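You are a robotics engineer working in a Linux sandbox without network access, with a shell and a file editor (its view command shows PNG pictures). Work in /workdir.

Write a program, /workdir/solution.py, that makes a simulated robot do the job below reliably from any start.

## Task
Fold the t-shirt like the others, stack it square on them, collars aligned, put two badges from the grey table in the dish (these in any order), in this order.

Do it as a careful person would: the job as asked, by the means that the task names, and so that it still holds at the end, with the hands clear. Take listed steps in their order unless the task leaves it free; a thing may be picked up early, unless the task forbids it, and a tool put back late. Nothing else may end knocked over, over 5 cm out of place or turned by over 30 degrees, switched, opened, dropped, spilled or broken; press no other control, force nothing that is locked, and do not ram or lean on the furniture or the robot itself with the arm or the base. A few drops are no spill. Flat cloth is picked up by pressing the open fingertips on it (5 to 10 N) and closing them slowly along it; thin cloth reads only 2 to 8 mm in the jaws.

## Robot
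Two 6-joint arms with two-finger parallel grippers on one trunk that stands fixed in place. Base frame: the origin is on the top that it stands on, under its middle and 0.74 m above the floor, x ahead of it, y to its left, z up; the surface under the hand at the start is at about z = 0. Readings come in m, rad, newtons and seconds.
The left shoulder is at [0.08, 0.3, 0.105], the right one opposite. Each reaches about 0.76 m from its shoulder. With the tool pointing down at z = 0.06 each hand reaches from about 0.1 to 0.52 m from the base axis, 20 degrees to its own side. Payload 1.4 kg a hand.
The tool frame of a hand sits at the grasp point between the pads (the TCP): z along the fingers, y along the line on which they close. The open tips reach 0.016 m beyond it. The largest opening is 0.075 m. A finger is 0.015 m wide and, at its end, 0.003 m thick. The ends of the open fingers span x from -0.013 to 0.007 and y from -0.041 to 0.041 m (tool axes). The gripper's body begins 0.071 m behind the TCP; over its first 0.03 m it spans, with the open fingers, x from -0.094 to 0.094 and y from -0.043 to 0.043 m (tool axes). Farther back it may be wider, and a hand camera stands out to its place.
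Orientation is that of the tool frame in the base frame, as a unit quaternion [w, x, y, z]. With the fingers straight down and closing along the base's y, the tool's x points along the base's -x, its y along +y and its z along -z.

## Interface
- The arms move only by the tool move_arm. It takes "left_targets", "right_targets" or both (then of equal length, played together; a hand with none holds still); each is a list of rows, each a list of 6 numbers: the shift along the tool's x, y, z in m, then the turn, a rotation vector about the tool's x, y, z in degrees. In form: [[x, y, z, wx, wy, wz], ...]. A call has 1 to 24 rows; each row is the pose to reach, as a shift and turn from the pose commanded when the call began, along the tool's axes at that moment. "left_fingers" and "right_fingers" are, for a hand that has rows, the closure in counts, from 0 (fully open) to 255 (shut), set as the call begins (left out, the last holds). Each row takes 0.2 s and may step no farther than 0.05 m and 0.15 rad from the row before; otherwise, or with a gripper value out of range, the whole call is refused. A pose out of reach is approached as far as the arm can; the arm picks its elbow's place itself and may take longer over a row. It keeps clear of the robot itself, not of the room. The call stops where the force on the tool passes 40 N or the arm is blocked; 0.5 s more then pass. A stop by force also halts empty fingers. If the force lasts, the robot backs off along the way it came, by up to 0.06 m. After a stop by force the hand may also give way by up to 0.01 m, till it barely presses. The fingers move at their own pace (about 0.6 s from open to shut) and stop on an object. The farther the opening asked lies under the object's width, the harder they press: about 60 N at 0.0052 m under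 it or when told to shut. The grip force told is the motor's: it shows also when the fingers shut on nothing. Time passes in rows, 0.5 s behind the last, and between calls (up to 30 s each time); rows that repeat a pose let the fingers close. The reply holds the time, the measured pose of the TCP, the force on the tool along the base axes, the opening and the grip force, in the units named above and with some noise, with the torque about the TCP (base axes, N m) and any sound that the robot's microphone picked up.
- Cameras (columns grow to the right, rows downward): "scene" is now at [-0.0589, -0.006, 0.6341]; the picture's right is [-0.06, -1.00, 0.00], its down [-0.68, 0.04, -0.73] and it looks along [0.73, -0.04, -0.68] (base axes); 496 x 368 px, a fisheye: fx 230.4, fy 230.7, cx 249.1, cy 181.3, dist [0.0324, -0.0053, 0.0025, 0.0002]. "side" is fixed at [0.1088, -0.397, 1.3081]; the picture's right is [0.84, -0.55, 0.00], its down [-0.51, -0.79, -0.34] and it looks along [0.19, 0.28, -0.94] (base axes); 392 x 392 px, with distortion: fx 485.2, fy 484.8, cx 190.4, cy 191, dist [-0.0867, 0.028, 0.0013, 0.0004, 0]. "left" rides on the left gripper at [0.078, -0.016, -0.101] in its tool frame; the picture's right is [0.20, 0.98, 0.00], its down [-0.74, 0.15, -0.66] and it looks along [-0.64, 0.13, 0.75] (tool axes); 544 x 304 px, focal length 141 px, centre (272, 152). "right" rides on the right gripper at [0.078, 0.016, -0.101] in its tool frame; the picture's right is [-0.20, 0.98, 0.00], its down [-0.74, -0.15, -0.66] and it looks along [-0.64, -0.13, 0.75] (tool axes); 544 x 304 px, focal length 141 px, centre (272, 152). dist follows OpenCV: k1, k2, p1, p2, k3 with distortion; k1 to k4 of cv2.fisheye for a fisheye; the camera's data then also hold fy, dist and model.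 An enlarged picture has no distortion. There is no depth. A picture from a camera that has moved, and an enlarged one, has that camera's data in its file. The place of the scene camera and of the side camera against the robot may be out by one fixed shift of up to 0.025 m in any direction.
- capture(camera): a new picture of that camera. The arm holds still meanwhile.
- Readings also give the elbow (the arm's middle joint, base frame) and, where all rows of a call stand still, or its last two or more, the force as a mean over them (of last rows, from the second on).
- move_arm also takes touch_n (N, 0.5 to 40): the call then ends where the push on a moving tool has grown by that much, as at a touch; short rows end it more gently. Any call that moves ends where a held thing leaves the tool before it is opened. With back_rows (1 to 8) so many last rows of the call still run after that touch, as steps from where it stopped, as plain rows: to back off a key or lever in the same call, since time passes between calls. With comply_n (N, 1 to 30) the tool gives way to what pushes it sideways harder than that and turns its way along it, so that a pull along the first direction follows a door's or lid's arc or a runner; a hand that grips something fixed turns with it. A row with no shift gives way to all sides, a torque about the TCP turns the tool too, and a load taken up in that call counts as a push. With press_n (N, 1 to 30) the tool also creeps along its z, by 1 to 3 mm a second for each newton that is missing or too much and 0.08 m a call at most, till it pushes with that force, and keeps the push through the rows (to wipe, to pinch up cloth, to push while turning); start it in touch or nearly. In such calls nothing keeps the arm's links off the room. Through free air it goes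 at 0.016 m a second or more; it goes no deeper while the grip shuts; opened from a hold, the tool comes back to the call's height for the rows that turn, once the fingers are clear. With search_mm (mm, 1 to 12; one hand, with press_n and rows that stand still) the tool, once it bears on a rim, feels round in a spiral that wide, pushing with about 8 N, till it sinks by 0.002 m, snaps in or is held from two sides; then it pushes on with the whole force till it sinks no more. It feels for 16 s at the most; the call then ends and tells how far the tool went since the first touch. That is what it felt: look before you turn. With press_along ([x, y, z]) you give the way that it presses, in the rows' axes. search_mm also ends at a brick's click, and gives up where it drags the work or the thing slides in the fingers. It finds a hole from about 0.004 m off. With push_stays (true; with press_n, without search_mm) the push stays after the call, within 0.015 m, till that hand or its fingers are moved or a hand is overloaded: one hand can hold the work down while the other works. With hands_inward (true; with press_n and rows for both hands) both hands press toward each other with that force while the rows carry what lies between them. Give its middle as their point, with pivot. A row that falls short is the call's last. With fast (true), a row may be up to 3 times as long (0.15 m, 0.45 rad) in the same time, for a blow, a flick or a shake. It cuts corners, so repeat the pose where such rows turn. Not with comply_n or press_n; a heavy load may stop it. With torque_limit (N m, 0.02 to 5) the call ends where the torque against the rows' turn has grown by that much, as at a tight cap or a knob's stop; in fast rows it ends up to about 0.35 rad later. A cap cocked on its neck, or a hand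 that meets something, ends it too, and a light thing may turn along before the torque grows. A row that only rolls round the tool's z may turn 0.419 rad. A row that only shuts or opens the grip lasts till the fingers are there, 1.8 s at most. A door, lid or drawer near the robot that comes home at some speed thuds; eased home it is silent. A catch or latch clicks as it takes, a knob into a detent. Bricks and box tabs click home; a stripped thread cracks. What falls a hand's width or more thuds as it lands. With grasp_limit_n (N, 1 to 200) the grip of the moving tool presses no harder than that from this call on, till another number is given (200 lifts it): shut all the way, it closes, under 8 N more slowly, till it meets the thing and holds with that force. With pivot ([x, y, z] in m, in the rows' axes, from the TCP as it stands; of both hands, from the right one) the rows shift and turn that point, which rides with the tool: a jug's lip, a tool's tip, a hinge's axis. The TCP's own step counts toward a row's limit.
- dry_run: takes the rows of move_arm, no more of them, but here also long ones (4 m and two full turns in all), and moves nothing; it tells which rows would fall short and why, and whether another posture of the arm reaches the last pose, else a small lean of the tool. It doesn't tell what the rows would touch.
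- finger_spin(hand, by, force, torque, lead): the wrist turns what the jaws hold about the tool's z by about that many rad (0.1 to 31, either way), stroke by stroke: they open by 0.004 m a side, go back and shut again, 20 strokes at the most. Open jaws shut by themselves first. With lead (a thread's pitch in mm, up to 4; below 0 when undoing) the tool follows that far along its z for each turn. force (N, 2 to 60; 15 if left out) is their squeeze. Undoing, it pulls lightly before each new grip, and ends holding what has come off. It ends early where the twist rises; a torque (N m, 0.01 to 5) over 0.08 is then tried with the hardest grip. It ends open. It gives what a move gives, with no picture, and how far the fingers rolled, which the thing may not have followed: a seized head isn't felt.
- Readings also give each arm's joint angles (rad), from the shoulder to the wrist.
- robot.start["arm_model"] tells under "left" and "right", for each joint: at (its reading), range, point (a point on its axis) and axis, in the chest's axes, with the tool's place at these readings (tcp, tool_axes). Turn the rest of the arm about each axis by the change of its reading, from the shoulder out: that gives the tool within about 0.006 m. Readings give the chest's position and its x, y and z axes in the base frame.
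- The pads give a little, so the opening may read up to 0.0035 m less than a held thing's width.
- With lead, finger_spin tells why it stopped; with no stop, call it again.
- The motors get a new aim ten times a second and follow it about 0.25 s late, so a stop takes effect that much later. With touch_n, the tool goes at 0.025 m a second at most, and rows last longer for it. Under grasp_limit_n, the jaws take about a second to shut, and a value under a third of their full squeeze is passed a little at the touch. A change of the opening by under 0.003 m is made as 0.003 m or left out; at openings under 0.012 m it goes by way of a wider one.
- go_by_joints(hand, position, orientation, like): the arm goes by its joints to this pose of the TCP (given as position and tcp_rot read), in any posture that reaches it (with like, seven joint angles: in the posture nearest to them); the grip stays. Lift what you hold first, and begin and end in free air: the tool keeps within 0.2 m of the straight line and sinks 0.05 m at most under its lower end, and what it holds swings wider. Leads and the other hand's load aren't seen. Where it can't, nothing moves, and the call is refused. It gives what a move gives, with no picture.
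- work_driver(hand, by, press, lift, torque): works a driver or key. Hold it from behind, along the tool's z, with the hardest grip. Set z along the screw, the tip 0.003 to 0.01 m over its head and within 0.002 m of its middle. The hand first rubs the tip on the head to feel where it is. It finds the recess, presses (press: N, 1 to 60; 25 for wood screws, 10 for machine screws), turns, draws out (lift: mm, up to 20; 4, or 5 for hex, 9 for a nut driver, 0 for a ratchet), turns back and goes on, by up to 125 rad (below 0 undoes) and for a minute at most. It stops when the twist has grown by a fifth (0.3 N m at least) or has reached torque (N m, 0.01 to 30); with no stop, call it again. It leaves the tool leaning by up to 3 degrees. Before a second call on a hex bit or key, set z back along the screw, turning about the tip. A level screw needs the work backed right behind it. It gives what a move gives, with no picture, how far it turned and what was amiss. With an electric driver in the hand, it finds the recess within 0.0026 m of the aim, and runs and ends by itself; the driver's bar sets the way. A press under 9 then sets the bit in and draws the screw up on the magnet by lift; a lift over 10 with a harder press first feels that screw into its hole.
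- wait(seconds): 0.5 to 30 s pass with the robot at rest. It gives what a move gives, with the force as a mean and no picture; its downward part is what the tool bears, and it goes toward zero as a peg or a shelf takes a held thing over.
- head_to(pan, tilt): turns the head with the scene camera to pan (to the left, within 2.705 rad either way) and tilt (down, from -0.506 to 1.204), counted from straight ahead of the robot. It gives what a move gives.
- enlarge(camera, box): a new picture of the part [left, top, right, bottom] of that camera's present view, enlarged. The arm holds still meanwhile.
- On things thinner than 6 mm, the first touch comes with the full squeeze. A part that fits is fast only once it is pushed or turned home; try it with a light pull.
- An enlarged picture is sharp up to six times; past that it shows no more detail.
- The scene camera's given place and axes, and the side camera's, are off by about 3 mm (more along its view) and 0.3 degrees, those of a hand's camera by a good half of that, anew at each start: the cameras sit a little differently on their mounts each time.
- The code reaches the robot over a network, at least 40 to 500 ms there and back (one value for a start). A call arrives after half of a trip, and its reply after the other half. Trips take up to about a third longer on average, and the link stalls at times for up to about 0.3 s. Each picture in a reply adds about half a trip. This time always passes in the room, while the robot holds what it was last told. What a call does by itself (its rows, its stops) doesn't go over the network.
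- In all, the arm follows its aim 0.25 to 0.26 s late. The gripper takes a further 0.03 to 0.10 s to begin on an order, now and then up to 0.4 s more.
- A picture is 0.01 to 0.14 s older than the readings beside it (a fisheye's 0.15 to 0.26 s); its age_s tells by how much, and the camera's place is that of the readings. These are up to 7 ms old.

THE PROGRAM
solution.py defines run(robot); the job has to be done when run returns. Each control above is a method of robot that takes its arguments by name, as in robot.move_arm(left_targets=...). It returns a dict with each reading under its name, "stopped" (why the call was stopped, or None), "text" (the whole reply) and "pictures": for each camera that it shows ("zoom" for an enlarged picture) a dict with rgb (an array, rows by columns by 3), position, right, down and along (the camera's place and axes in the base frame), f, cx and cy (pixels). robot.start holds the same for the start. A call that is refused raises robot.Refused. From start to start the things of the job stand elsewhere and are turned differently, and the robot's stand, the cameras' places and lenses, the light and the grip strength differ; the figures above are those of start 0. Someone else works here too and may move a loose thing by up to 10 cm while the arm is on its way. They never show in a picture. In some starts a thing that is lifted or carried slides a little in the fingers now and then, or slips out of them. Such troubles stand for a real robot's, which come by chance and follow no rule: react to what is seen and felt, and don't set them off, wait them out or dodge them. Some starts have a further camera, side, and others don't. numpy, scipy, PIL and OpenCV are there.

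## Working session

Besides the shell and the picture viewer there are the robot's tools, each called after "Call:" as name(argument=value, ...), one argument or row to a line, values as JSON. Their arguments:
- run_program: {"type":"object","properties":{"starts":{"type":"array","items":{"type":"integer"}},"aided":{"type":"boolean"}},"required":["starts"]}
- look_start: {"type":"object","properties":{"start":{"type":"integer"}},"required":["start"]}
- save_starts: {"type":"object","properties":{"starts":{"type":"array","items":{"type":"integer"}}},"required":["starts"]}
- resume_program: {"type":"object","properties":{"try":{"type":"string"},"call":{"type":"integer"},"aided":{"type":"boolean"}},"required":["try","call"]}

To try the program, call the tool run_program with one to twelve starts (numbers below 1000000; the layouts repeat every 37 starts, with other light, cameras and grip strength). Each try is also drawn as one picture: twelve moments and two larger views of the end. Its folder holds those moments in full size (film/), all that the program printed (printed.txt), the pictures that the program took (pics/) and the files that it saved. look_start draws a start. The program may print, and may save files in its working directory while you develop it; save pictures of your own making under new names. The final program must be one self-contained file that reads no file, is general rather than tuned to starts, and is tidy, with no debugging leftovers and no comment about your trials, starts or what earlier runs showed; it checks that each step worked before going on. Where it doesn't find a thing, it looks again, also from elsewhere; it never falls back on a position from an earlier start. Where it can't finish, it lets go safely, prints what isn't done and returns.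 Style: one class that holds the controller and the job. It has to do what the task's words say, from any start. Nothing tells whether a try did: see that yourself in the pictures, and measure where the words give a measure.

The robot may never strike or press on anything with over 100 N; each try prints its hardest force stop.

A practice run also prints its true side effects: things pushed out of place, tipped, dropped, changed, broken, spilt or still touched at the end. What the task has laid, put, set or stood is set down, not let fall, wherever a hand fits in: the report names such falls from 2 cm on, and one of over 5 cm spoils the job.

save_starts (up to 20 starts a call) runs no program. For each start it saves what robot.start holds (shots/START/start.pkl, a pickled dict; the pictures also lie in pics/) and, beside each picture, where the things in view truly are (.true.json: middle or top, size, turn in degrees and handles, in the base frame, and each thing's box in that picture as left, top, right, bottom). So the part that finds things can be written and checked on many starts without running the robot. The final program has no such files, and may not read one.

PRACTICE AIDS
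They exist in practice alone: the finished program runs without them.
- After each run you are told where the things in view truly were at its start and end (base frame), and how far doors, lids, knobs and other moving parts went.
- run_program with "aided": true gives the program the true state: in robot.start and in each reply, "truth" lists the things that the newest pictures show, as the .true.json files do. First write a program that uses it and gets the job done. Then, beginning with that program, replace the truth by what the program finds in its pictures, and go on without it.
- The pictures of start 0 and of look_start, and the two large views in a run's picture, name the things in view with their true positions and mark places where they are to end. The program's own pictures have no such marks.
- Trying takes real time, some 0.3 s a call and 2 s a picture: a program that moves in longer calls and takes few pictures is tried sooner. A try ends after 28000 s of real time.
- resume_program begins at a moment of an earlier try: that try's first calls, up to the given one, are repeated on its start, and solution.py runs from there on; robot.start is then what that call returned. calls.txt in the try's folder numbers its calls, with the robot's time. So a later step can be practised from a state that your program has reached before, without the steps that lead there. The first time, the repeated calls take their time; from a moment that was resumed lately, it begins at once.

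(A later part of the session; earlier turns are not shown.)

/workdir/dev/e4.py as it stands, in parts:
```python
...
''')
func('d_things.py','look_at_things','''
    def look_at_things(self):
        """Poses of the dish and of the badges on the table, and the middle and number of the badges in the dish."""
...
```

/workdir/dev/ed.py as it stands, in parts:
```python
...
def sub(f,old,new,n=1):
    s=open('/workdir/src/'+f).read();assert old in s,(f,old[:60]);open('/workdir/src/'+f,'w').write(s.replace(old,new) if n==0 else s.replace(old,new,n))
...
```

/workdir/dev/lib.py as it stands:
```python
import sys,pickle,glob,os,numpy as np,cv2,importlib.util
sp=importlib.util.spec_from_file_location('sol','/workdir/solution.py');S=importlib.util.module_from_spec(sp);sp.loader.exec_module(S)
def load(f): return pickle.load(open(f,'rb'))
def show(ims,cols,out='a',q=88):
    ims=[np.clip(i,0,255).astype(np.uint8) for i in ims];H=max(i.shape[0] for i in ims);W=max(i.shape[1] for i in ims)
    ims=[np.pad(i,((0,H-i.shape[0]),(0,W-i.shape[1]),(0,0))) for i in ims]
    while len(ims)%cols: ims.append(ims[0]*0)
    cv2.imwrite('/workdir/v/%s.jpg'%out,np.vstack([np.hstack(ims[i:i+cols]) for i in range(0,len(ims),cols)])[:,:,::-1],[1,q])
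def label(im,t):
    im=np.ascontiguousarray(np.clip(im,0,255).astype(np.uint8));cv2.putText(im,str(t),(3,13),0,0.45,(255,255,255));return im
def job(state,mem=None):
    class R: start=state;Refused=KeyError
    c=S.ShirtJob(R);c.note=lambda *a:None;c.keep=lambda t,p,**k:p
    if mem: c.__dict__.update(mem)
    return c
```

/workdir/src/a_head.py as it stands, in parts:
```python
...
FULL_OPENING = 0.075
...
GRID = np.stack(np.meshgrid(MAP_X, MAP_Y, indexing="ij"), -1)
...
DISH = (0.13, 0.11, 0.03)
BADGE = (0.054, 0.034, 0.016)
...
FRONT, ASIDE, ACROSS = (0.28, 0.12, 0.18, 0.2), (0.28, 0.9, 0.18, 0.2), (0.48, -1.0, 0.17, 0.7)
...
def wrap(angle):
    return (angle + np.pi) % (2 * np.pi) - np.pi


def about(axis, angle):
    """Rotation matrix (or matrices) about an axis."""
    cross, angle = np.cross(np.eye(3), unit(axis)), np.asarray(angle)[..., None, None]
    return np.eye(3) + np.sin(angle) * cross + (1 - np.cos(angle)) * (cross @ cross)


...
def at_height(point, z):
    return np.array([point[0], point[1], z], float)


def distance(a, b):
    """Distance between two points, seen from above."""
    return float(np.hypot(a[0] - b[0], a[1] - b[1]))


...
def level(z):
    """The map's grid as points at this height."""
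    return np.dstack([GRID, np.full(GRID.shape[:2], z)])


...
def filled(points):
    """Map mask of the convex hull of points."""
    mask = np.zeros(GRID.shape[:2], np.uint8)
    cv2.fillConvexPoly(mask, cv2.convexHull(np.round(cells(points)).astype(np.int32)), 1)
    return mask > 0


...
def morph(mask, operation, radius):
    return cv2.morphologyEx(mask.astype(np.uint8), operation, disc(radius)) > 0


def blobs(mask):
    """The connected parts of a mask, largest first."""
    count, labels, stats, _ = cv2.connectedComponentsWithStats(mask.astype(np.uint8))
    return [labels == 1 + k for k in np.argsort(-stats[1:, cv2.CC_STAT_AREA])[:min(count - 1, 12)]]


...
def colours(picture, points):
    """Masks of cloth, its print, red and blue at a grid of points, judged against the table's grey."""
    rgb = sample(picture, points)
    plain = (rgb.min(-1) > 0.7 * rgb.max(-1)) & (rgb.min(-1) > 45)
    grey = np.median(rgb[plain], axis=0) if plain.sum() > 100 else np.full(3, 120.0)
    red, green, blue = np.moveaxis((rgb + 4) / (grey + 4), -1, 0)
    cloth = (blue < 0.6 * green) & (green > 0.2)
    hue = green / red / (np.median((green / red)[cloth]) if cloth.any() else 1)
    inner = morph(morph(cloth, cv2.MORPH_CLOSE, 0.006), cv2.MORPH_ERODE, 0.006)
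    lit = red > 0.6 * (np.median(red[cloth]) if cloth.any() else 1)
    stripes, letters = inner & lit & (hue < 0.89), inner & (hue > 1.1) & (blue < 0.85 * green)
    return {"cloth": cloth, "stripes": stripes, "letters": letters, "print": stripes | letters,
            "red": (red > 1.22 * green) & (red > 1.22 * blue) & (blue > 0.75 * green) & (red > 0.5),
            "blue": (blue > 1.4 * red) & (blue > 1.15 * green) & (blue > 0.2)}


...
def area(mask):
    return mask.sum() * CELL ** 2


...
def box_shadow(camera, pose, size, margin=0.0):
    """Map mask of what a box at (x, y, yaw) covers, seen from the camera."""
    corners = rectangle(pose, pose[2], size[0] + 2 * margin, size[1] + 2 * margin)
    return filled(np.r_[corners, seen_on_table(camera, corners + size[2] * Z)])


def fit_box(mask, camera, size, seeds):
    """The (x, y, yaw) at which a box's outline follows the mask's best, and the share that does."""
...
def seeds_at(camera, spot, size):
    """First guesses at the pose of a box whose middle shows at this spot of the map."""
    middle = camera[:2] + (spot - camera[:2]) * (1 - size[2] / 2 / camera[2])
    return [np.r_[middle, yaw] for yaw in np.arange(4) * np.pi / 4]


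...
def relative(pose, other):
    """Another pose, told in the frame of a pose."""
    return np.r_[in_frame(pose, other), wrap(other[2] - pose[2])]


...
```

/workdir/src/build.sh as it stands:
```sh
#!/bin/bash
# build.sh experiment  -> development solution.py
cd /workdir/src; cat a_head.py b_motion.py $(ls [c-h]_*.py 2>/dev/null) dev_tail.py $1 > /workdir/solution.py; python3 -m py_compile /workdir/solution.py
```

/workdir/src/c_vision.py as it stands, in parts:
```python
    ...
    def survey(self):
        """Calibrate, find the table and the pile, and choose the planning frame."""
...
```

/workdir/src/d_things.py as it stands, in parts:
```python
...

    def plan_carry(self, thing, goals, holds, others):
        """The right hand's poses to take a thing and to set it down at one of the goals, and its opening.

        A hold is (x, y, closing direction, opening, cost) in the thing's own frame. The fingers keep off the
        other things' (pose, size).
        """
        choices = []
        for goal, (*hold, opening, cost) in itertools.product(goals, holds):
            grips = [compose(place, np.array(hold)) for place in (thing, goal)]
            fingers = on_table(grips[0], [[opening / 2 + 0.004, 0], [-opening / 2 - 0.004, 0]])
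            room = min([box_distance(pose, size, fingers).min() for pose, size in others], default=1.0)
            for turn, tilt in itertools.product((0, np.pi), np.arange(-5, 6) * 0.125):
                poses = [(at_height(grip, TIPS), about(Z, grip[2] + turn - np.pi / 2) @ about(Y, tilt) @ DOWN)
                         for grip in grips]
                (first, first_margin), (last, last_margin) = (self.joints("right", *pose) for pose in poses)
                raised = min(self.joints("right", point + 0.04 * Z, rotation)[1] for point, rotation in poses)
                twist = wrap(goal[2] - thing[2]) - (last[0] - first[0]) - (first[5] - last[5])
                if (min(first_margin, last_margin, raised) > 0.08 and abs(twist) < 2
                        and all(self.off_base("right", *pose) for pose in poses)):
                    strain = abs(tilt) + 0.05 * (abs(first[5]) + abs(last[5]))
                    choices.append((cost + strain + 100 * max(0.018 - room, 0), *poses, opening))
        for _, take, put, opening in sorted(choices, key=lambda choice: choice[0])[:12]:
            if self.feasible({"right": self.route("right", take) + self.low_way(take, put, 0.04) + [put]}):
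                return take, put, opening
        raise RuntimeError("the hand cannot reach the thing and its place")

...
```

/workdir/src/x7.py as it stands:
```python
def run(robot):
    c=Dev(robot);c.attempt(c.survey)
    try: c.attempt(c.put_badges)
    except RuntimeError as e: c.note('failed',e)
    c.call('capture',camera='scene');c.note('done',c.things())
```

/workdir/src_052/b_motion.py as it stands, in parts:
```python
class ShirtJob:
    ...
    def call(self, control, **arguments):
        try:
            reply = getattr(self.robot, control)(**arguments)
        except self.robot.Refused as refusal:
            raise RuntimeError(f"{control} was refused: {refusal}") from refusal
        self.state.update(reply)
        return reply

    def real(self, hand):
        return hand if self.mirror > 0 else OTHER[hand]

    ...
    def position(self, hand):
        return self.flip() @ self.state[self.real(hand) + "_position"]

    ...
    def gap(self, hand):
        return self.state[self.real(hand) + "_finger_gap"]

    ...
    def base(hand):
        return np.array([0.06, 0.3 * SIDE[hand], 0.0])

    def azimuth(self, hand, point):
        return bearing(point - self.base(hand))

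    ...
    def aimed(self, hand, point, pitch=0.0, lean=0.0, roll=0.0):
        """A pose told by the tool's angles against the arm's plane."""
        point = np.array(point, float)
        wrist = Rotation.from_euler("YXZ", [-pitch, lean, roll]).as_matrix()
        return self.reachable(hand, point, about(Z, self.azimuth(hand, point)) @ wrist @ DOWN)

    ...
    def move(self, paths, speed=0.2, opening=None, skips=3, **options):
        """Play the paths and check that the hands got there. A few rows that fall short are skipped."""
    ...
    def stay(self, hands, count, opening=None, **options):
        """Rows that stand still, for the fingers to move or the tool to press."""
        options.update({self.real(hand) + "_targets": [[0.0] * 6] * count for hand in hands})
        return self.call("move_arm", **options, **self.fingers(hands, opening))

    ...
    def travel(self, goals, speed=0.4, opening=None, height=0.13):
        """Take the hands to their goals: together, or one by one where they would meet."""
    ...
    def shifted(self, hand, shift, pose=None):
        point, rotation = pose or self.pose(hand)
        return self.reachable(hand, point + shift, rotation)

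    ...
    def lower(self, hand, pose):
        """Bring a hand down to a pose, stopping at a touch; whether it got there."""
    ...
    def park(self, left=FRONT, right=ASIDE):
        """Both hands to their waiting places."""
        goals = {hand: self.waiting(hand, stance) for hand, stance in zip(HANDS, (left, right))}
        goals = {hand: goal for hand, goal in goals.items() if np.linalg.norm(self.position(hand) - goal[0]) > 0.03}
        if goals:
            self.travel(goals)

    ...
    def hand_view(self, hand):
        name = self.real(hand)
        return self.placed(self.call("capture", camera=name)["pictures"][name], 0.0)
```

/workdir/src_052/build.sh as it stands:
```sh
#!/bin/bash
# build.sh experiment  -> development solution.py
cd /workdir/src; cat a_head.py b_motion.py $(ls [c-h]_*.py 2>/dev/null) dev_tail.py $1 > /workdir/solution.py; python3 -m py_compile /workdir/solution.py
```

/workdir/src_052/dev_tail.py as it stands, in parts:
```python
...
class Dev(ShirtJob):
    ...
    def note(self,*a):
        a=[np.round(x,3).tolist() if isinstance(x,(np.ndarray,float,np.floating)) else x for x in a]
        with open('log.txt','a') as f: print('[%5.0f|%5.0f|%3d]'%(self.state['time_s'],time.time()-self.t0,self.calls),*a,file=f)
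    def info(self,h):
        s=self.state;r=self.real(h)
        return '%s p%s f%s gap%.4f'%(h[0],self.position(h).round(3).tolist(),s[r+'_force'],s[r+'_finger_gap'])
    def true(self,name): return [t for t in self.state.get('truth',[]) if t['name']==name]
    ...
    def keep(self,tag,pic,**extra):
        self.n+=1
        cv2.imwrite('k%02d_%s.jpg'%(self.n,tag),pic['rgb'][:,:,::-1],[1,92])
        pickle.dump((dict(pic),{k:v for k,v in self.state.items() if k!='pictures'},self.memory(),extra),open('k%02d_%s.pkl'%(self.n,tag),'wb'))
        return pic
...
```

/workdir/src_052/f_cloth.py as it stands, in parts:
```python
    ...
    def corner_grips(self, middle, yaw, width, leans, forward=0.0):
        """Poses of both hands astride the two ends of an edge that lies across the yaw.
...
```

View /workdir/v/a.jpg

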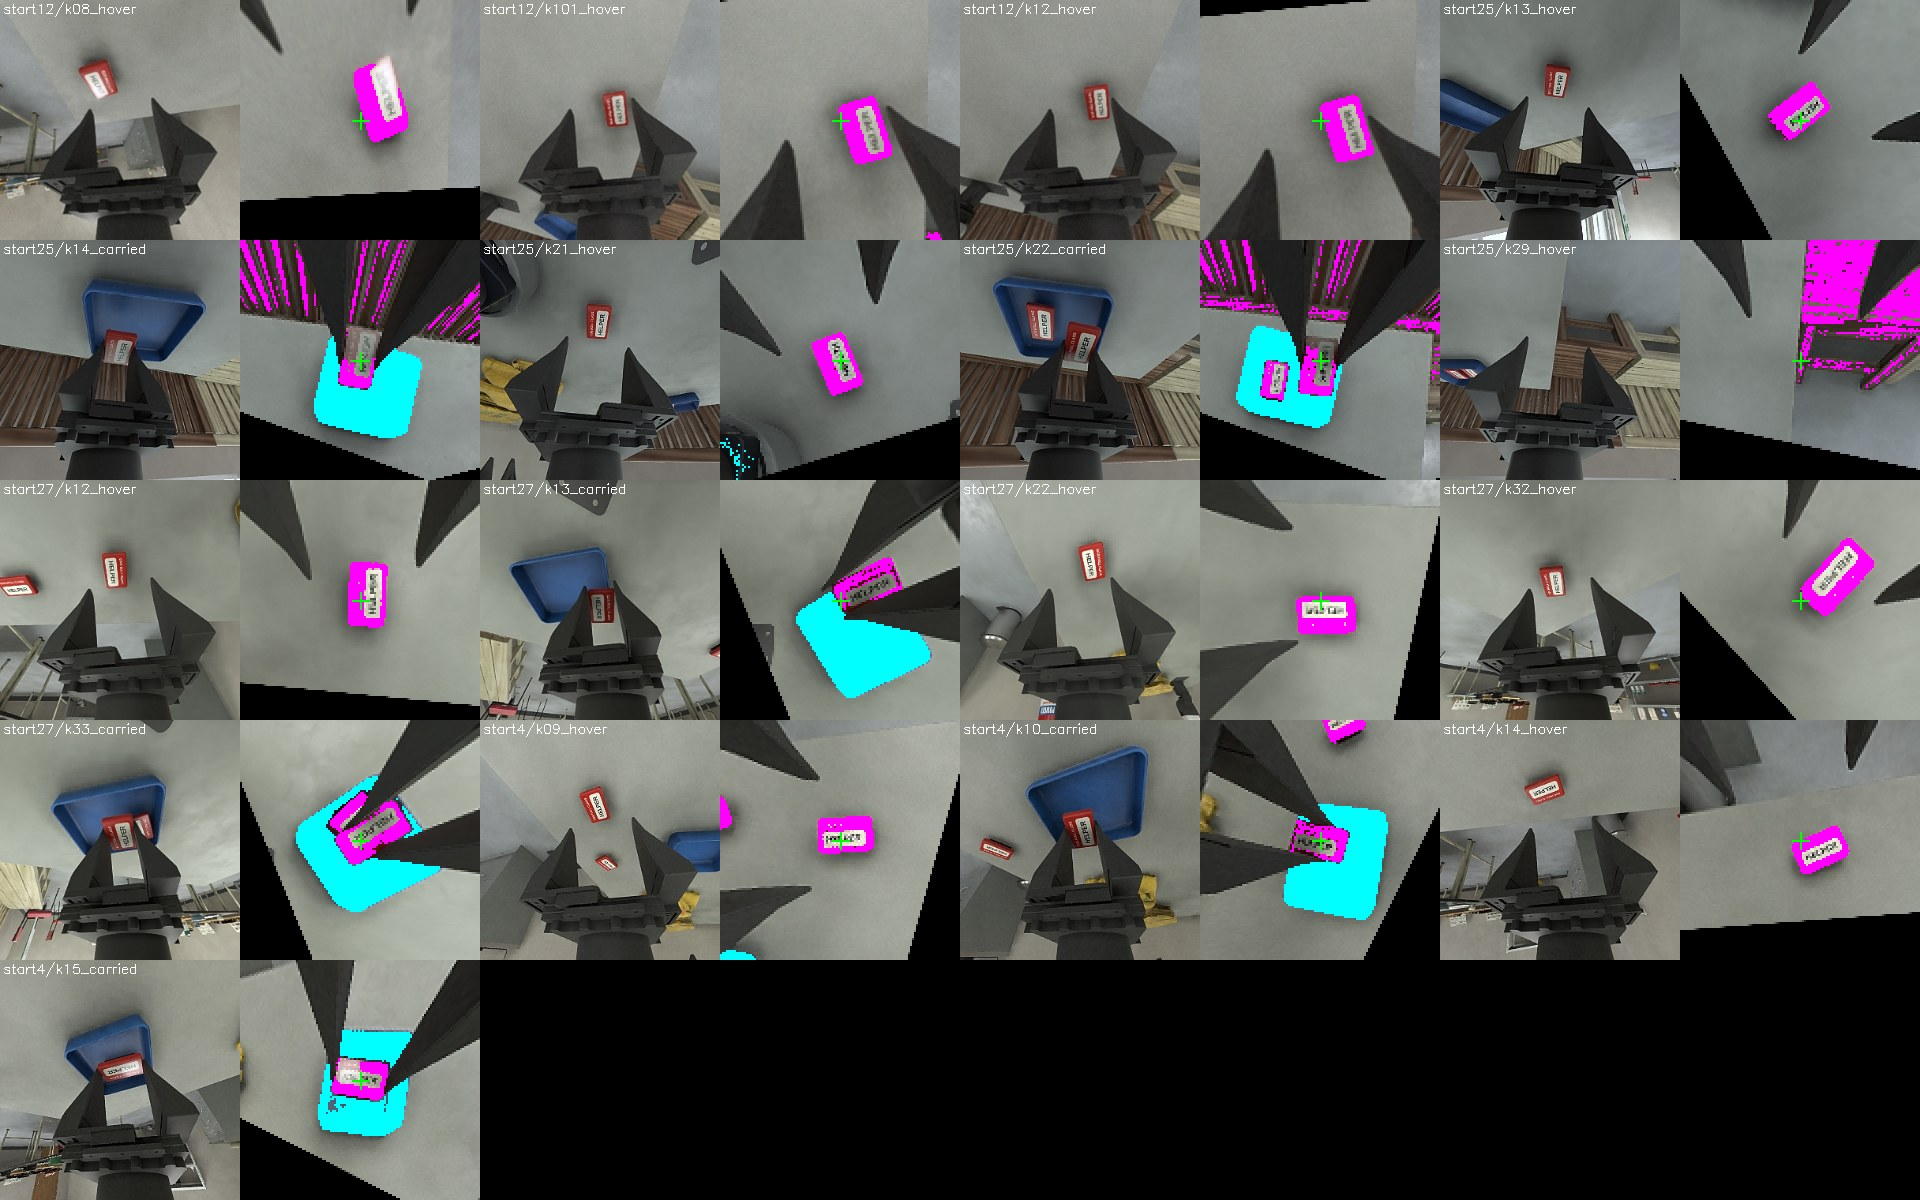

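```bash
cd /workdir/dev; python3 - <<'E'
from ed import *
sub('a_head.py','''    return {"cloth": cloth, "stripes": stripes, "letters": letters, "print": stripes | letters,
            "red": (red > 1.22 * green) & (red > 1.22 * blue) & (blue > 0.75 * green) & (red > 0.5),
''','''    reddish = (red > 1.22 * green) & (red > 1.22 * blue) & (blue > 0.75 * green) & (red > 0.5)
    return {"cloth": cloth, "stripes": stripes, "letters": letters, "print": stripes | letters,
            "red": reddish & morph(reddish & (red > 1.6 * green), cv2.MORPH_DILATE, 0.02),
''')
sub('d_things.py','''    def plan_carry(''','''    def offset_by_hand(self, thing, size):
        """How far from a pose the right hand's camera shows the dish or a badge; None if it is not there."""
        picture = self.keep('hand', self.hand_view("right"), thing=thing, size=size)
        mask, camera = colours(picture, level(0))["blue" if size == DISH else "red"], picture["position"]
        near = box_shadow(camera, thing, size, 0.035)
        parts = [part for part in blobs(morph(mask, cv2.MORPH_OPEN, 0.002)) if area(part & near) > 0.7 * area(part) > 0.0001]
        if not parts:
            return None
        shape = filled(GRID[np.any(parts, axis=0) if size == DISH else parts[0]])
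        seeds = [thing, np.r_[seeds_at(camera, GRID[shape].mean(0), size)[0][:2], thing[2]]]
        pose, quality = fit_box(shape, camera, size, seeds)
        self.note('by hand', relative(thing, pose), quality)
        return at_height(pose - thing, 0) if quality > 0.4 and abs(wrap(2 * (pose[2] - thing[2]))) < 0.7 else None

    def plan_carry(''')
E
../src/build.sh x7.py; cat > t_hand2.py <<'E'
from lib import *
fs=[f for f in sorted(glob.glob('../runs/057_*/k*_hover.pkl')+glob.glob('../runs/057_*/k*_carried.pkl'))]
n12=0
for f in fs:
    if 'start12' in f:
        n12+=1
        if n12>6: continue
    pic,state,mem,ex=load(f);c=job(state,mem);m=c.mirror
    c.hand_view=lambda h:pic
    out=[];c.note=lambda *a:out.append([np.round(x,3) for x in a[1:]])
    nm='badge' if 'hover' in f else 'dish'
    T=[np.array([t['centre'][0],m*t['centre'][1],m*np.radians(t['yaw'])]) for t in state['truth'] if t['name']==nm]
    if not T: print(f[12:],'no truth');continue
    th=min(T,key=lambda t:S.distance(t,c.position('right')))
    r=c.offset_by_hand(th,S.BADGE if nm=='badge' else S.DISH)
    print(f[12:],'lag',(c.position('right')-ex['take' if nm=='badge' else 'put'][0]).round(3),None if r is None else r.round(3),out)
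E
python3 t_hand2.py
```

```text
start12/k08_hover.pkl lag [ 0.001 -0.     0.052] [ 0.022 -0.016  0.   ] [[array([ 0.017, -0.022,  0.154]), np.float64(0.9)]]
start12/k101_hover.pkl lag [ 0.001 -0.001  0.051] [-0.011 -0.025  0.   ] [[array([-0.018, -0.021, -0.002]), np.float64(0.95)]]
start12/k12_hover.pkl lag [-0.003  0.     0.051] [-0.011 -0.026  0.   ] [[array([-0.018, -0.022, -0.01 ]), np.float64(1.0)]]
start12/k16_hover.pkl lag [ 0.    -0.001  0.054] [-0.01  -0.026  0.   ] [[array([-0.017, -0.022, -0.01 ]), np.float64(0.975)]]
start12/k20_hover.pkl lag [-0.001 -0.001  0.05 ] [-0.011 -0.025  0.   ] [[array([-0.018, -0.021,  0.001]), np.float64(0.775)]]
start12/k24_hover.pkl lag [-0.001  0.001  0.05 ] [-0.011 -0.024  0.   ] [[array([-0.018, -0.02 , -0.029]), np.float64(0.625)]]
start25/k13_hover.pkl lag [-0.005  0.001  0.051] [0.006 0.001 0.   ] [[array([-0.004, -0.005, -0.084]), np.float64(0.9)]]
start25/k14_carried.pkl lag [ 0.001 -0.001  0.036] [-0.005  0.011  0.   ] [[array([-0.01 , -0.006, -0.169]), np.float64(0.6)]]
start25/k21_hover.pkl lag [-0.002  0.002  0.052] [-0.004  0.006  0.   ] [[array([ 0.001, -0.007, -0.037]), np.float64(1.0)]]
start25/k22_carried.pkl lag [ 0.002 -0.002  0.043] [0.003 0.005 0.   ] [[array([-0.005,  0.002, -0.024]), np.float64(0.775)]]
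start25/k29_hover.pkl lag [0.001 0.004 0.05 ] None []
start27/k12_hover.pkl lag [0.014 0.004 0.049] [ 0.024 -0.004  0.   ] [[array([ 0.024, -0.005, -0.045]), np.float64(1.0)]]
start27/k13_carried.pkl lag [ 0.001 -0.001  0.04 ] [-0.014 -0.032  0.   ] [[array([ 0.03 ,  0.019, -0.081]), np.float64(0.75)]]
start27/k22_hover.pkl lag [ 0.017 -0.005  0.054] [ 0.005 -0.012  0.   ] [[array([-0.013, -0.004, -0.046]), np.float64(1.0)]]
start27/k32_hover.pkl lag [-0.001  0.002  0.047] [ 0.028 -0.038  0.   ] [[array([-0.046,  0.013, -0.156]), np.float64(0.575)]]
start27/k33_carried.pkl lag [ 0.    -0.     0.038] [-0.007 -0.048  0.   ] [[array([0.033, 0.036, 0.011]), np.float64(0.5)]]
start4/k09_hover.pkl lag [-0.002  0.004  0.053] [ 0.002 -0.001  0.   ] [[array([0.001, 0.002, 0.145]), np.float64(1.0)]]
start4/k10_carried.pkl lag [ 0.001 -0.     0.035] [ 0.008 -0.01   0.   ] [[array([ 0.01 , -0.008,  0.092]), np.float64(0.825)]]
start4/k14_hover.pkl lag [0.    0.005 0.058] [-0.009 -0.014  0.   ] [[array([ 0.01 , -0.012, -0.042]), np.float64(0.85)]]
start4/k15_carried.pkl lag [0.001 0.002 0.038] [ 0.002 -0.008  0.   ] [[array([ 0.004, -0.007,  0.148]), np.float64(0.6)]]
```

```bash
cd /workdir/dev; cut -c1-230 ../runs/057_start27/log.txt; cat > t3.py <<'E'
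from lib import *
for f in sorted(glob.glob('../runs/057_start27/k*_hover.pkl')+glob.glob('../runs/057_start27/k*_carried.pkl')):
    pic,state,mem,ex=load(f);c=job(state,mem)
    p,R=c.pose('right')
    print(f[-16:],p.round(3),R[:,2].round(2),R[:,0].round(2),'take',ex['take'][0].round(3),'put',ex['put'][0].round(3),pic.get('age_s'),np.round(state['right_joint angles'],2),[(t['name'],t['centre']) for t in state['truth'] if t['name'] in('badge','dish')])
    print('   cam',(R.T@(pic['position']-p)).round(3),(R.T@pic['along']).round(2))
E
python3 t3.py
```

```text
[   11|   13| 12] survey [0.005, 0.005, -0.017] 0.596 0.486 -0.708 [0.28, 0.16, 0.583] 1.0
[   15|   17| 14] pile seen [0.28, 0.16, 0.597] 1.0 [(0.277, 0.165, 0.54), (0.276, 0.157, 0.59), (0.277, 0.16, 0.56)]
[   18|   22| 19] things [0.085, -0.507, 0.64] [[0.474, -0.351, 0.105]] 0.0 [('d', 0.086, -0.507, 0.015, -2.55), ('b', 0.471, -0.35, 0.008, 0.03), ('b', 0.49, -0.513, 0.008, 1.64)]
[   22|   25| 21] things [0.086, -0.507, 0.575] [[0.474, -0.351, 0.105]] 0.0 [('b', 0.471, -0.35, 0.008, 0.03), ('b', 0.49, -0.513, 0.008, 1.64)]
[   27|   30| 24] things [0.086, -0.507, 0.577] [[0.474, -0.351, 0.105], [0.492, -0.515, 1.571]] 0.0 [('d', 0.086, -0.507, 0.015, -2.55), ('b', 0.471, -0.35, 0.008, 0.03), ('b', 0.49, -0.513, 0.008, 1.64)]
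[   36|   36| 30] took r p[0.448, -0.35, 0.025] f[-4.9, 1.2, -1.0] gap0.0338
[   43|   43| 34] stop r p[0.107, -0.492, 0.055] f[-0.7, 2.5, -0.5] gap0.0336
[   43|   43| 34] touched r p[0.107, -0.492, 0.055] f[-0.7, 2.5, -0.5] gap0.0336
[   45|   44| 35] stop r p[0.106, -0.492, 0.055] f[0.1, -0.6, 1.2] gap0.0336
[   45|   44| 35] touched r p[0.106, -0.492, 0.055] f[0.1, -0.6, 1.2] gap0.0336
[   45|   44| 35] put r p[0.106, -0.492, 0.055] f[0.1, -0.6, 1.2] gap0.0336
[   51|   53| 43] things [0.086, -0.505, 0.604] [] 0.917 [('d', 0.086, -0.507, 0.015, -2.55), ('b', 0.128, -0.5, 0.012, -0.77), ('b', 0.49, -0.513, 0.008, 1.64)]
[   55|   57| 46] things [0.086, -0.506, 0.577] [] 1.048 [('b', 0.128, -0.5, 0.012, -0.77), ('b', 0.49, -0.513, 0.008, 1.64)]
[   60|   62| 49] things [0.086, -0.506, 0.577] [[0.492, -0.515, 1.571]] 1.048 [('d', 0.086, -0.507, 0.015, -2.55), ('b', 0.128, -0.5, 0.012, -0.77), ('b', 0.49, -0.513, 0.008, 1.64)]
[   70|   68| 55] took r p[0.466, -0.504, 0.021] f[2.1, -1.1, 0.3] gap0.0000
[   78|   79| 64] things [0.085, -0.521, 2.146] [] 0.743 [('d', 0.086, -0.507, 0.015, -2.55), ('b', 0.128, -0.5, 0.012, -0.77), ('b', 0.474, -0.532, 0.008, 2.48)]
[   82|   83| 67] things [0.085, -0.506, 0.594] [] 1.039 [('b', 0.128, -0.5, 0.012, -0.77), ('b', 0.474, -0.532, 0.008, 2.48)]
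[   87|   87| 70] things [0.085, -0.506, 0.594] [[0.476, -0.533, 2.513]] 1.039 [('d', 0.086, -0.507, 0.015, -2.55), ('b', 0.128, -0.5, 0.012, -0.77), ('b', 0.474, -0.532, 0.008, 2.48)]
[   97|   93| 76] took r p[0.475, -0.534, 0.024] f[-3.2, 2.7, -0.3] gap0.0332
[  105|  101| 80] stop r p[0.062, -0.52, 0.042] f[-0.4, -0.4, -1.0] gap0.0332
[  105|  101| 80] touched r p[0.062, -0.52, 0.042] f[-0.4, -0.4, -1.0] gap0.0332
[  106|  102| 81] put r p[0.064, -0.52, 0.031] f[0.0, -1.1, 1.2] gap0.0332
[  116|  112| 90] things [0.086, -0.506, 0.616] [] 1.88 [('b', 0.135, -0.503, 0.018, -1.05), ('b', 0.087, -0.494, 0.012, 2.15)]
[  116|  113| 91] done [('b', 0.135, -0.503, 0.018, -1.05), ('b', 0.087, -0.494, 0.012, 2.15)]
27/k12_hover.pkl [ 0.488 -0.348  0.073] [ 0.06 -0.   -1.  ] [-0.99 -0.11 -0.06] take [ 0.474 -0.351  0.024] put [ 0.108 -0.493  0.024] 0.041 [-0.09  0.79  0.    0.92  1.37  1.57 -0.2 ] [('badge', [0.471, -0.35, 0.008]), ('badge', [0.49, -0.513, 0.008]), ('dish', [0.086, -0.507, 0.015])]
   cam [ 0.078  0.017 -0.1  ] [-0.64 -0.13  0.75]
/k13_carried.pkl [ 0.108 -0.494  0.064] [-0. -0. -1.] [-0.56  0.83 -0.  ] take [ 0.474 -0.351  0.024] put [ 0.108 -0.493  0.024] 0.019 [-1.26 -0.09  0.    2.15  1.08  1.57 -0.28] [('badge', [0.137, -0.492, 0.047]), ('badge', [0.49, -0.513, 0.008]), ('dish', [0.086, -0.507, 0.015])]
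   cam [ 0.078  0.017 -0.101] [-0.64 -0.13  0.75]
27/k22_hover.pkl [ 0.508 -0.52   0.078] [ 0.07 -0.02 -1.  ] [-0.01 -1.    0.02] take [ 0.492 -0.515  0.024] put [ 0.064 -0.52   0.024] 0.041 [-0.38  0.82  0.    0.87  1.37  1.57 -1.94] [('badge', [0.128, -0.5, 0.012]), ('badge', [0.49, -0.513, 0.008]), ('dish', [0.086, -0.507, 0.015])]
   cam [ 0.077  0.015 -0.102] [-0.64 -0.14  0.76]
27/k32_hover.pkl [ 0.475 -0.532  0.071] [ 0.19 -0.13 -0.97] [-0.79  0.57 -0.24] take [ 0.476 -0.533  0.024] put [ 0.064 -0.52   0.024] 0.034 [-0.51  0.81  0.    0.9   1.2   1.59  0.11] [('badge', [0.128, -0.5, 0.012]), ('badge', [0.474, -0.532, 0.008]), ('dish', [0.086, -0.507, 0.015])]
   cam [ 0.078  0.017 -0.101] [-0.64 -0.13  0.76]
/k33_carried.pkl [ 0.064 -0.521  0.062] [ 0.14 -0.21 -0.97] [-0.54  0.8  -0.26] take [ 0.476 -0.533  0.024] put [ 0.064 -0.52   0.024] 0.028 [-1.55 -0.24  0.    2.27  0.89  1.44 -0.56] [('badge', [0.128, -0.5, 0.012]), ('badge', [0.088, -0.494, 0.045]), ('dish', [0.086, -0.507, 0.015])]
   cam [ 0.078  0.017 -0.101] [-0.64 -0.14  0.75]
```

```bash
cd /workdir/dev; cat > t3.py <<'E'
from lib import *
from scipy import optimize
import re
fs=sorted(glob.glob('../runs/057_start*/k*_hover.pkl'),key=lambda f:(f.split('/')[2],int(re.search(r'k(\d+)_',f).group(1))))
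for f in fs[:9]+[f for f in fs if 'start12' not in f]:
    pic,state,mem,ex=load(f);c=job(state,mem);m=c.mirror
    p,R=c.pose('right');c.hand_view=lambda h:pic
    T=[np.array([t['centre'][0],m*t['centre'][1],m*np.radians(t['yaw'])]) for t in state['truth'] if t['name']=='badge']
    if not T: continue
    th=min(T,key=lambda t:S.distance(t,p));r=c.offset_by_hand(th,S.BADGE)
    if r is None: continue
    az=c.azimuth('right',p)
    print(f[12:-10],p.round(3),'J',np.round(state[c.real('right')+'_joint angles'],2)[[0,1,3,4,5,6]],'radial/tang',(S.about(S.Z,-az)@r).round(3)[:2],'tool',(R.T@r).round(3)[:2])
E
python3 t3.py
```

```text
start12/k08 [ 0.443 -0.646  0.076] J [-0.8   0.91  0.71  1.26  1.13 -1.03] radial/tang [0.027 0.003] tool [-0.015 -0.021]
start12/k12 [ 0.439 -0.646  0.075] J [-0.89  0.86  0.86  1.34  1.34  1.95] radial/tang [ 0.01  -0.026] tool [-0.017  0.021]
start12/k16 [ 0.431 -0.65   0.078] J [-0.87  0.9   0.73  1.44  1.46  1.95] radial/tang [ 0.011 -0.026] tool [-0.017  0.022]
start12/k20 [ 0.445 -0.654  0.074] J [-0.92  0.84  0.95  1.22  1.23  1.96] radial/tang [ 0.009 -0.027] tool [-0.017  0.021]
start12/k24 [ 0.446 -0.651  0.074] J [-0.92  0.83  0.97  1.2   1.23  1.96] radial/tang [ 0.008 -0.025] tool [-0.016  0.02 ]
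start12/k28 [ 0.444 -0.65   0.073] J [-0.92  0.82  1.    1.19  1.23  1.96] radial/tang [ 0.009 -0.026] tool [-0.016  0.021]
start12/k32 [ 0.443 -0.65   0.073] J [-0.93  0.83  0.96  1.22  1.22  1.91] radial/tang [ 0.009 -0.027] tool [-0.017  0.021]
start12/k36 [ 0.446 -0.65   0.075] J [-0.8   0.92  0.71  1.25  1.14 -1.03] radial/tang [0.027 0.002] tool [-0.014 -0.022]
start12/k41 [ 0.447 -0.65   0.077] J [-0.92  0.82  0.97  1.21  1.23  1.97] radial/tang [ 0.009 -0.025] tool [-0.016  0.021]
start25/k13 [ 0.334 -0.254  0.075] J [0.16 0.01 2.   1.01 1.78 1.01] radial/tang [ 0.006 -0.   ] tool [-0.003  0.005]
start25/k21 [ 0.113 -0.076  0.076] J [ 1.26 -0.12  2.11  1.05  1.65  0.76] radial/tang [0.005 0.005] tool [0.    0.007]
start27/k12 [ 0.488 -0.348  0.073] J [-0.09  0.79  0.92  1.37  1.57 -0.2 ] radial/tang [ 0.024 -0.002] tool [-0.023 -0.007]
start27/k22 [ 0.508 -0.52   0.078] J [-0.38  0.82  0.87  1.37  1.57 -1.94] radial/tang [ 0.01  -0.009] tool [ 0.012 -0.005]
start27/k32 [ 0.475 -0.532  0.071] J [-0.51  0.81  0.9   1.2   1.59  0.11] radial/tang [ 0.043 -0.02 ] tool [-0.044 -0.015]
start4/k09 [ 0.476 -0.269  0.077] J [ 0.17  0.62  1.19  1.32  1.56 -1.33] radial/tang [ 0.002 -0.001] tool [ 0.001 -0.002]
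start4/k14 [ 0.514 -0.115  0.082] J [0.38 0.89 0.71 1.29 1.59 0.1 ] radial/tang [-0.013 -0.009] tool [ 0.012 -0.011]
```

```bash
cd /workdir/src; cat > x8.py <<'E'

def run(robot):
    c=Dev(robot);c.survey();m=c.mirror
    dish,badges,_=c.look_at_things()
    b=min(badges,key=lambda b:abs(distance(b,c.base('right'))-0.33))
    take,put,op=c.plan_carry(b,[b],[(0,0,np.pi/2,FULL_OPENING,0.0)],[])
    for k in range(3):
        c.travel({'right':c.shifted('right',0.05*Z,take)},opening=op,height=0.1)
        off=c.offset_by_hand(b,BADGE);c.note('off',off)
        c.lower('right',c.shifted('right',(0 if off is None else off)-0.003*Z,take));c.stay(['right'],1,opening=0.0);c.note('took',c.info('right'))
        if c.gap('right')>0.025: break
    out=[]
    def rec(tag):
        pic=c.hand_view('right');p,R=c.pose('right')
        T=[(np.array(t['centre'])*[1,m,1],m*np.radians(t['yaw'])) for t in c.true('badge')]
        if T:
            t=min(T,key=lambda t:np.linalg.norm(t[0]-p))
            out.append((tag,p,R,t[0],t[1],c.state[c.real('right')+'_joint angles'],c.gap('right')))
    rec('take');c.keep('held',c.hand_view('right'))
    c.move({'right':[c.shifted('right',0.08*Z)]});rec('up')
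    P=[('a',c.aimed('right',[0.4,-0.3,0.11])),('far',c.aimed('right',[0.54,-0.2,0.11],0.2)),('near',c.aimed('right',[0.17,-0.16,0.11],0.2,0,-0.8)),
       ('roll+',c.aimed('right',[0.35,-0.2,0.11],0,0,1.5)),('roll-',c.aimed('right',[0.35,-0.2,0.11],0,0,-1.5)),
       ('half0',c.corner_grips(np.array([0.5,-0.04,0.12]),0,0.15,(0.7,0.7))['right']),('half1',c.corner_grips(np.array([0.17,-0.04,0.12]),0,0.15,(0.4,0.4),1.0)['right']),
       ('stack0',c.corner_grips(np.array([0.36,-0.04,0.12]),0,0.15,(0.2,0.7))['right']),('stack1',c.corner_grips(np.array([0.47,0.26,0.15]),-0.08,0.155,(0.2,0.7))['right']),
       ('side',c.aimed('right',[0.1,-0.5,0.11])),('a',c.aimed('right',[0.4,-0.3,0.11]))]
    c.park(ASIDE if c.table_left>0.6 else FRONT,FRONT)
    for tag,pose in P:
        try:
            if tag=='stack1': c.travel({'left':c.aimed('left',[0.25,0.36,0.3],0.3)})
            c.travel({'right':pose},height=0.16);rec(tag)
            if tag in('far','side'): c.call('wait',seconds=1.5);rec(tag+'w')
        except RuntimeError as e: c.note(tag,e)
    pickle.dump(out,open('err.pkl','wb'))
    c.travel({'right':c.shifted('right',0.0*Z,take)},speed=0.2);c.stay(['right'],1,opening=0.07);c.move({'right':[c.shifted('right',0.08*Z)]})
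E
./build.sh x8.py
```

```text
(no output)
```

Call:
run_program(
  starts=[27,12,4,9,10,13],
  aided=true,
)

```text
start 27: the program ran to its end; ended at 88 s after 69 calls; force stops 0; side effects: none; picture: runs/058_start27/film.png
truly, at the start (base frame, m): yellow t-shirt middle [0.38, -0.082, 0.022], its own corners (two of the hem, then the upper outer ends) [[0.435, -0.073, 0.003], [0.375, -0.086, 0.002], [0.366, -0.013, 0.001], [0.391, -0.204, 0.001]], the middle of its top edge [0.326, -0.103, 0.002], 22% lying open; badge middle [0.471, -0.35, 0.008], turned 2.0 degrees; badge dish top [0.086, -0.507, 0.004], turned -146.0 degrees; badge middle [0.49, -0.513, 0.008], turned 94.0 degrees; dish middle [0.086, -0.507, 0.015], turned -146.0 degrees; folded yellow t-shirt middle [0.277, 0.16, 0.052], turned 122.0 degrees; folded yellow t-shirt middle [0.276, 0.157, 0.031], turned 124.0 degrees; folded yellow t-shirt middle [0.277, 0.165, 0.01], turned 121.0 degrees
truly, at the end (base frame, m): yellow t-shirt middle [0.38, -0.082, 0.022], its own corners (two of the hem, then the upper outer ends) [[0.435, -0.073, 0.003], [0.375, -0.086, 0.002], [0.366, -0.013, 0.001], [0.391, -0.204, 0.001]], the middle of its top edge [0.326, -0.103, 0.002], 22% lying open; badge middle [0.459, -0.348, 0.008], turned 9.0 degrees; badge dish top [0.086, -0.507, 0.004], turned -146.0 degrees; badge middle [0.49, -0.513, 0.008], turned 94.0 degrees; folded yellow t-shirt middle [0.277, 0.16, 0.052], turned 122.0 degrees; folded yellow t-shirt middle [0.276, 0.157, 0.031], turned 124.0 degrees; folded yellow t-shirt middle [0.277, 0.165, 0.01], turned 121.0 degrees; dish middle [0.086, -0.507, 0.015], turned -146.0 degrees

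start 12: the program crashed; ended at 30 s after 28 calls; force stops 0; side effects: none; picture: runs/058_start12/film.png
truly, at the start (base frame, m): yellow t-shirt middle [0.301, -0.118, 0.022], its own corners (two of the hem, then the upper outer ends) [[0.356, -0.109, 0.003], [0.296, -0.122, 0.002], [0.286, -0.049, 0.001], [0.312, -0.24, 0.002]], the middle of its top edge [0.247, -0.139, 0.002], 22% lying open; badge middle [0.528, -0.241, 0.008], turned 14.0 degrees; badge dish top [0.079, -0.559, 0.004], turned 53.0 degrees; badge middle [0.442, -0.646, 0.008], turned 17.0 degrees; folded yellow t-shirt middle [0.309, 0.256, 0.052], turned 106.0 degrees; folded yellow t-shirt middle [0.304, 0.249, 0.031], turned 107.0 degrees; folded yellow t-shirt middle [0.307, 0.254, 0.01], turned 104.0 degrees; dish middle [0.079, -0.559, 0.015], turned 53.0 degrees
truly, at the end (base frame, m): yellow t-shirt middle [0.301, -0.118, 0.022], its own corners (two of the hem, then the upper outer ends) [[0.356, -0.109, 0.003], [0.296, -0.122, 0.002], [0.286, -0.049, 0.001], [0.312, -0.24, 0.002]], the middle of its top edge [0.247, -0.139, 0.002], 22% lying open; badge middle [0.528, -0.241, 0.008], turned 14.0 degrees; badge dish top [0.079, -0.559, 0.004], turned 53.0 degrees; badge middle [0.442, -0.646, 0.008], turned 17.0 degrees; folded yellow t-shirt middle [0.309, 0.256, 0.052], turned 106.0 degrees; dish middle [0.079, -0.559, 0.015], turned 53.0 degrees; folded yellow t-shirt middle [0.304, 0.249, 0.031], turned 107.0 degrees; folded yellow t-shirt middle [0.307, 0.254, 0.01], turned 104.0 degrees
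Traceback (most recent call last):
  File "solution.py", line 1803, in run
    dish,badges,_=c.look_at_things()
                  ~~~~~~~~~~~~~~~~^^
  File "solution.py", line 818, in look_at_things
    raise RuntimeError("the dish and the two badges were not all found")
RuntimeError: the dish and the two badges were not all found

start 4: the program ran to its end; ended at 76 s after 63 calls; force stops 0; side effects: none; picture: runs/058_start4/film.png
truly, at the start (base frame, m): yellow t-shirt middle [0.37, 0.205, 0.022], its own corners (two of the hem, then the upper outer ends) [[0.417, 0.235, 0.003], [0.367, 0.199, 0.002], [0.329, 0.262, 0.001], [0.428, 0.097, 0.002]], the middle of its top edge [0.329, 0.164, 0.002], 22% lying open; badge middle [0.48, -0.273, 0.008], turned -92.0 degrees; badge dish top [0.318, -0.099, 0.004], turned -15.0 degrees; badge middle [0.515, -0.119, 0.008], turned -73.0 degrees; folded yellow t-shirt middle [0.366, 0.505, 0.052], turned 120.0 degrees; folded yellow t-shirt middle [0.364, 0.503, 0.031], turned 121.0 degrees; dish middle [0.318, -0.099, 0.015], turned -15.0 degrees; folded yellow t-shirt middle [0.366, 0.511, 0.01], turned 118.0 degrees
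truly, at the end (base frame, m): yellow t-shirt middle [0.37, 0.205, 0.022], its own corners (two of the hem, then the upper outer ends) [[0.417, 0.235, 0.003], [0.367, 0.199, 0.002], [0.329, 0.262, 0.001], [0.428, 0.097, 0.002]], the middle of its top edge [0.329, 0.164, 0.002], 22% lying open; badge middle [0.473, -0.273, 0.008], turned -100.0 degrees; badge dish top [0.318, -0.099, 0.004], turned -15.0 degrees; badge middle [0.515, -0.119, 0.008], turned -73.0 degrees; dish middle [0.318, -0.099, 0.015], turned -15.0 degrees; folded yellow t-shirt middle [0.366, 0.505, 0.052], turned 120.0 degrees; folded yellow t-shirt middle [0.364, 0.503, 0.031], turned 121.0 degrees; folded yellow t-shirt middle [0.366, 0.511, 0.01], turned 118.0 degrees

start 9: the program ran to its end; ended at 79 s after 63 calls; force stops 0; side effects: none; picture: runs/058_start9/film.png
truly, at the start (base frame, m): yellow t-shirt middle [0.399, -0.103, 0.022], its own corners (two of the hem, then the upper outer ends) [[0.452, -0.084, 0.003], [0.395, -0.108, 0.002], [0.372, -0.038, 0.001], [0.432, -0.221, 0.002]], the middle of its top edge [0.35, -0.133, 0.002], 22% lying open; badge middle [0.154, -0.676, 0.008], turned 17.0 degrees; badge dish top [0.039, -0.483, 0.004], turned 168.0 degrees; badge middle [0.428, -0.451, 0.008], turned -17.0 degrees; folded yellow t-shirt middle [0.4, 0.265, 0.052], turned 58.0 degrees; folded yellow t-shirt middle [0.395, 0.26, 0.031], turned 59.0 degrees; folded yellow t-shirt middle [0.403, 0.262, 0.01], turned 57.0 degrees; dish middle [0.039, -0.483, 0.015], turned 168.0 degrees
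truly, at the end (base frame, m): yellow t-shirt middle [0.399, -0.103, 0.022], its own corners (two of the hem, then the upper outer ends) [[0.452, -0.084, 0.003], [0.395, -0.108, 0.002], [0.372, -0.038, 0.001], [0.432, -0.221, 0.002]], the middle of its top edge [0.35, -0.133, 0.002], 22% lying open; badge middle [0.152, -0.687, 0.008], turned 15.0 degrees; badge dish top [0.039, -0.483, 0.004], turned 168.0 degrees; badge middle [0.428, -0.451, 0.008], turned -17.0 degrees; dish middle [0.039, -0.483, 0.015], turned 168.0 degrees; folded yellow t-shirt middle [0.4, 0.265, 0.052], turned 58.0 degrees; folded yellow t-shirt middle [0.395, 0.26, 0.031], turned 59.0 degrees; folded yellow t-shirt middle [0.403, 0.262, 0.01], turned 57.0 degrees

start 10: the program ran to its end; ended at 79 s after 63 calls; force stops 0; side effects: none; picture: runs/058_start10/film.png
truly, at the start (base frame, m): yellow t-shirt middle [0.312, 0.162, 0.022], its own corners (two of the hem, then the upper outer ends) [[0.365, 0.178, 0.003], [0.307, 0.157, 0.002], [0.288, 0.228, 0.001], [0.339, 0.042, 0.001]], the middle of its top edge [0.261, 0.134, 0.002], 22% lying open; badge middle [0.229, -0.097, 0.008], turned 83.0 degrees; badge dish top [0.419, -0.101, 0.004], turned -177.0 degrees; badge middle [0.396, -0.242, 0.008], turned 30.0 degrees; dish middle [0.419, -0.101, 0.015], turned -177.0 degrees; folded yellow t-shirt middle [0.338, 0.585, 0.052], turned 109.0 degrees; folded yellow t-shirt middle [0.334, 0.58, 0.031], turned 111.0 degrees; folded yellow t-shirt middle [0.337, 0.586, 0.01], turned 108.0 degrees
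truly, at the end (base frame, m): yellow t-shirt middle [0.312, 0.162, 0.022], its own corners (two of the hem, then the upper outer ends) [[0.365, 0.178, 0.003], [0.307, 0.157, 0.002], [0.288, 0.228, 0.001], [0.339, 0.042, 0.001]], the middle of its top edge [0.261, 0.134, 0.002], 22% lying open; badge middle [0.389, -0.25, 0.008], turned 28.0 degrees; badge dish top [0.419, -0.101, 0.004], turned -177.0 degrees; badge middle [0.229, -0.097, 0.008], turned 83.0 degrees; dish middle [0.419, -0.101, 0.015], turned -177.0 degrees; folded yellow t-shirt middle [0.338, 0.585, 0.052], turned 109.0 degrees; folded yellow t-shirt middle [0.334, 0.58, 0.031], turned 111.0 degrees; folded yellow t-shirt middle [0.337, 0.586, 0.01], turned 108.0 degrees

start 13: the program ran to its end; ended at 75 s after 63 calls; force stops 0; side effects: none; picture: runs/058_start13/film.png
truly, at the start (base frame, m): yellow t-shirt middle [0.327, 0.248, 0.022], its own corners (two of the hem, then the upper outer ends) [[0.378, 0.27, 0.003], [0.322, 0.243, 0.002], [0.296, 0.311, 0.001], [0.367, 0.132, 0.002]], the middle of its top edge [0.28, 0.215, 0.002], 22% lying open; badge middle [0.489, -0.145, 0.008], turned -15.0 degrees; badge dish top [0.331, 0.026, 0.004], turned -179.0 degrees; badge middle [0.461, 0.058, 0.008], turned 19.0 degrees; dish middle [0.331, 0.026, 0.015], turned -179.0 degrees; folded yellow t-shirt middle [0.37, 0.605, 0.031], turned 93.0 degrees; folded yellow t-shirt middle [0.377, 0.612, 0.052], turned 92.0 degrees; folded yellow t-shirt middle [0.376, 0.613, 0.01], turned 90.0 degrees
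truly, at the end (base frame, m): yellow t-shirt middle [0.327, 0.248, 0.022], its own corners (two of the hem, then the upper outer ends) [[0.378, 0.27, 0.003], [0.322, 0.243, 0.002], [0.296, 0.311, 0.001], [0.367, 0.132, 0.002]], the middle of its top edge [0.28, 0.215, 0.002], 22% lying open; badge middle [0.498, -0.142, 0.008], turned -19.0 degrees; badge dish top [0.331, 0.026, 0.004], turned -179.0 degrees; badge middle [0.461, 0.058, 0.008], turned 19.0 degrees; dish middle [0.331, 0.026, 0.015], turned -179.0 degrees; folded yellow t-shirt middle [0.377, 0.612, 0.052], turned 92.0 degrees; folded yellow t-shirt middle [0.37, 0.605, 0.031], turned 93.0 degrees; folded yellow t-shirt middle [0.376, 0.613, 0.01], turned 90.0 degrees
```

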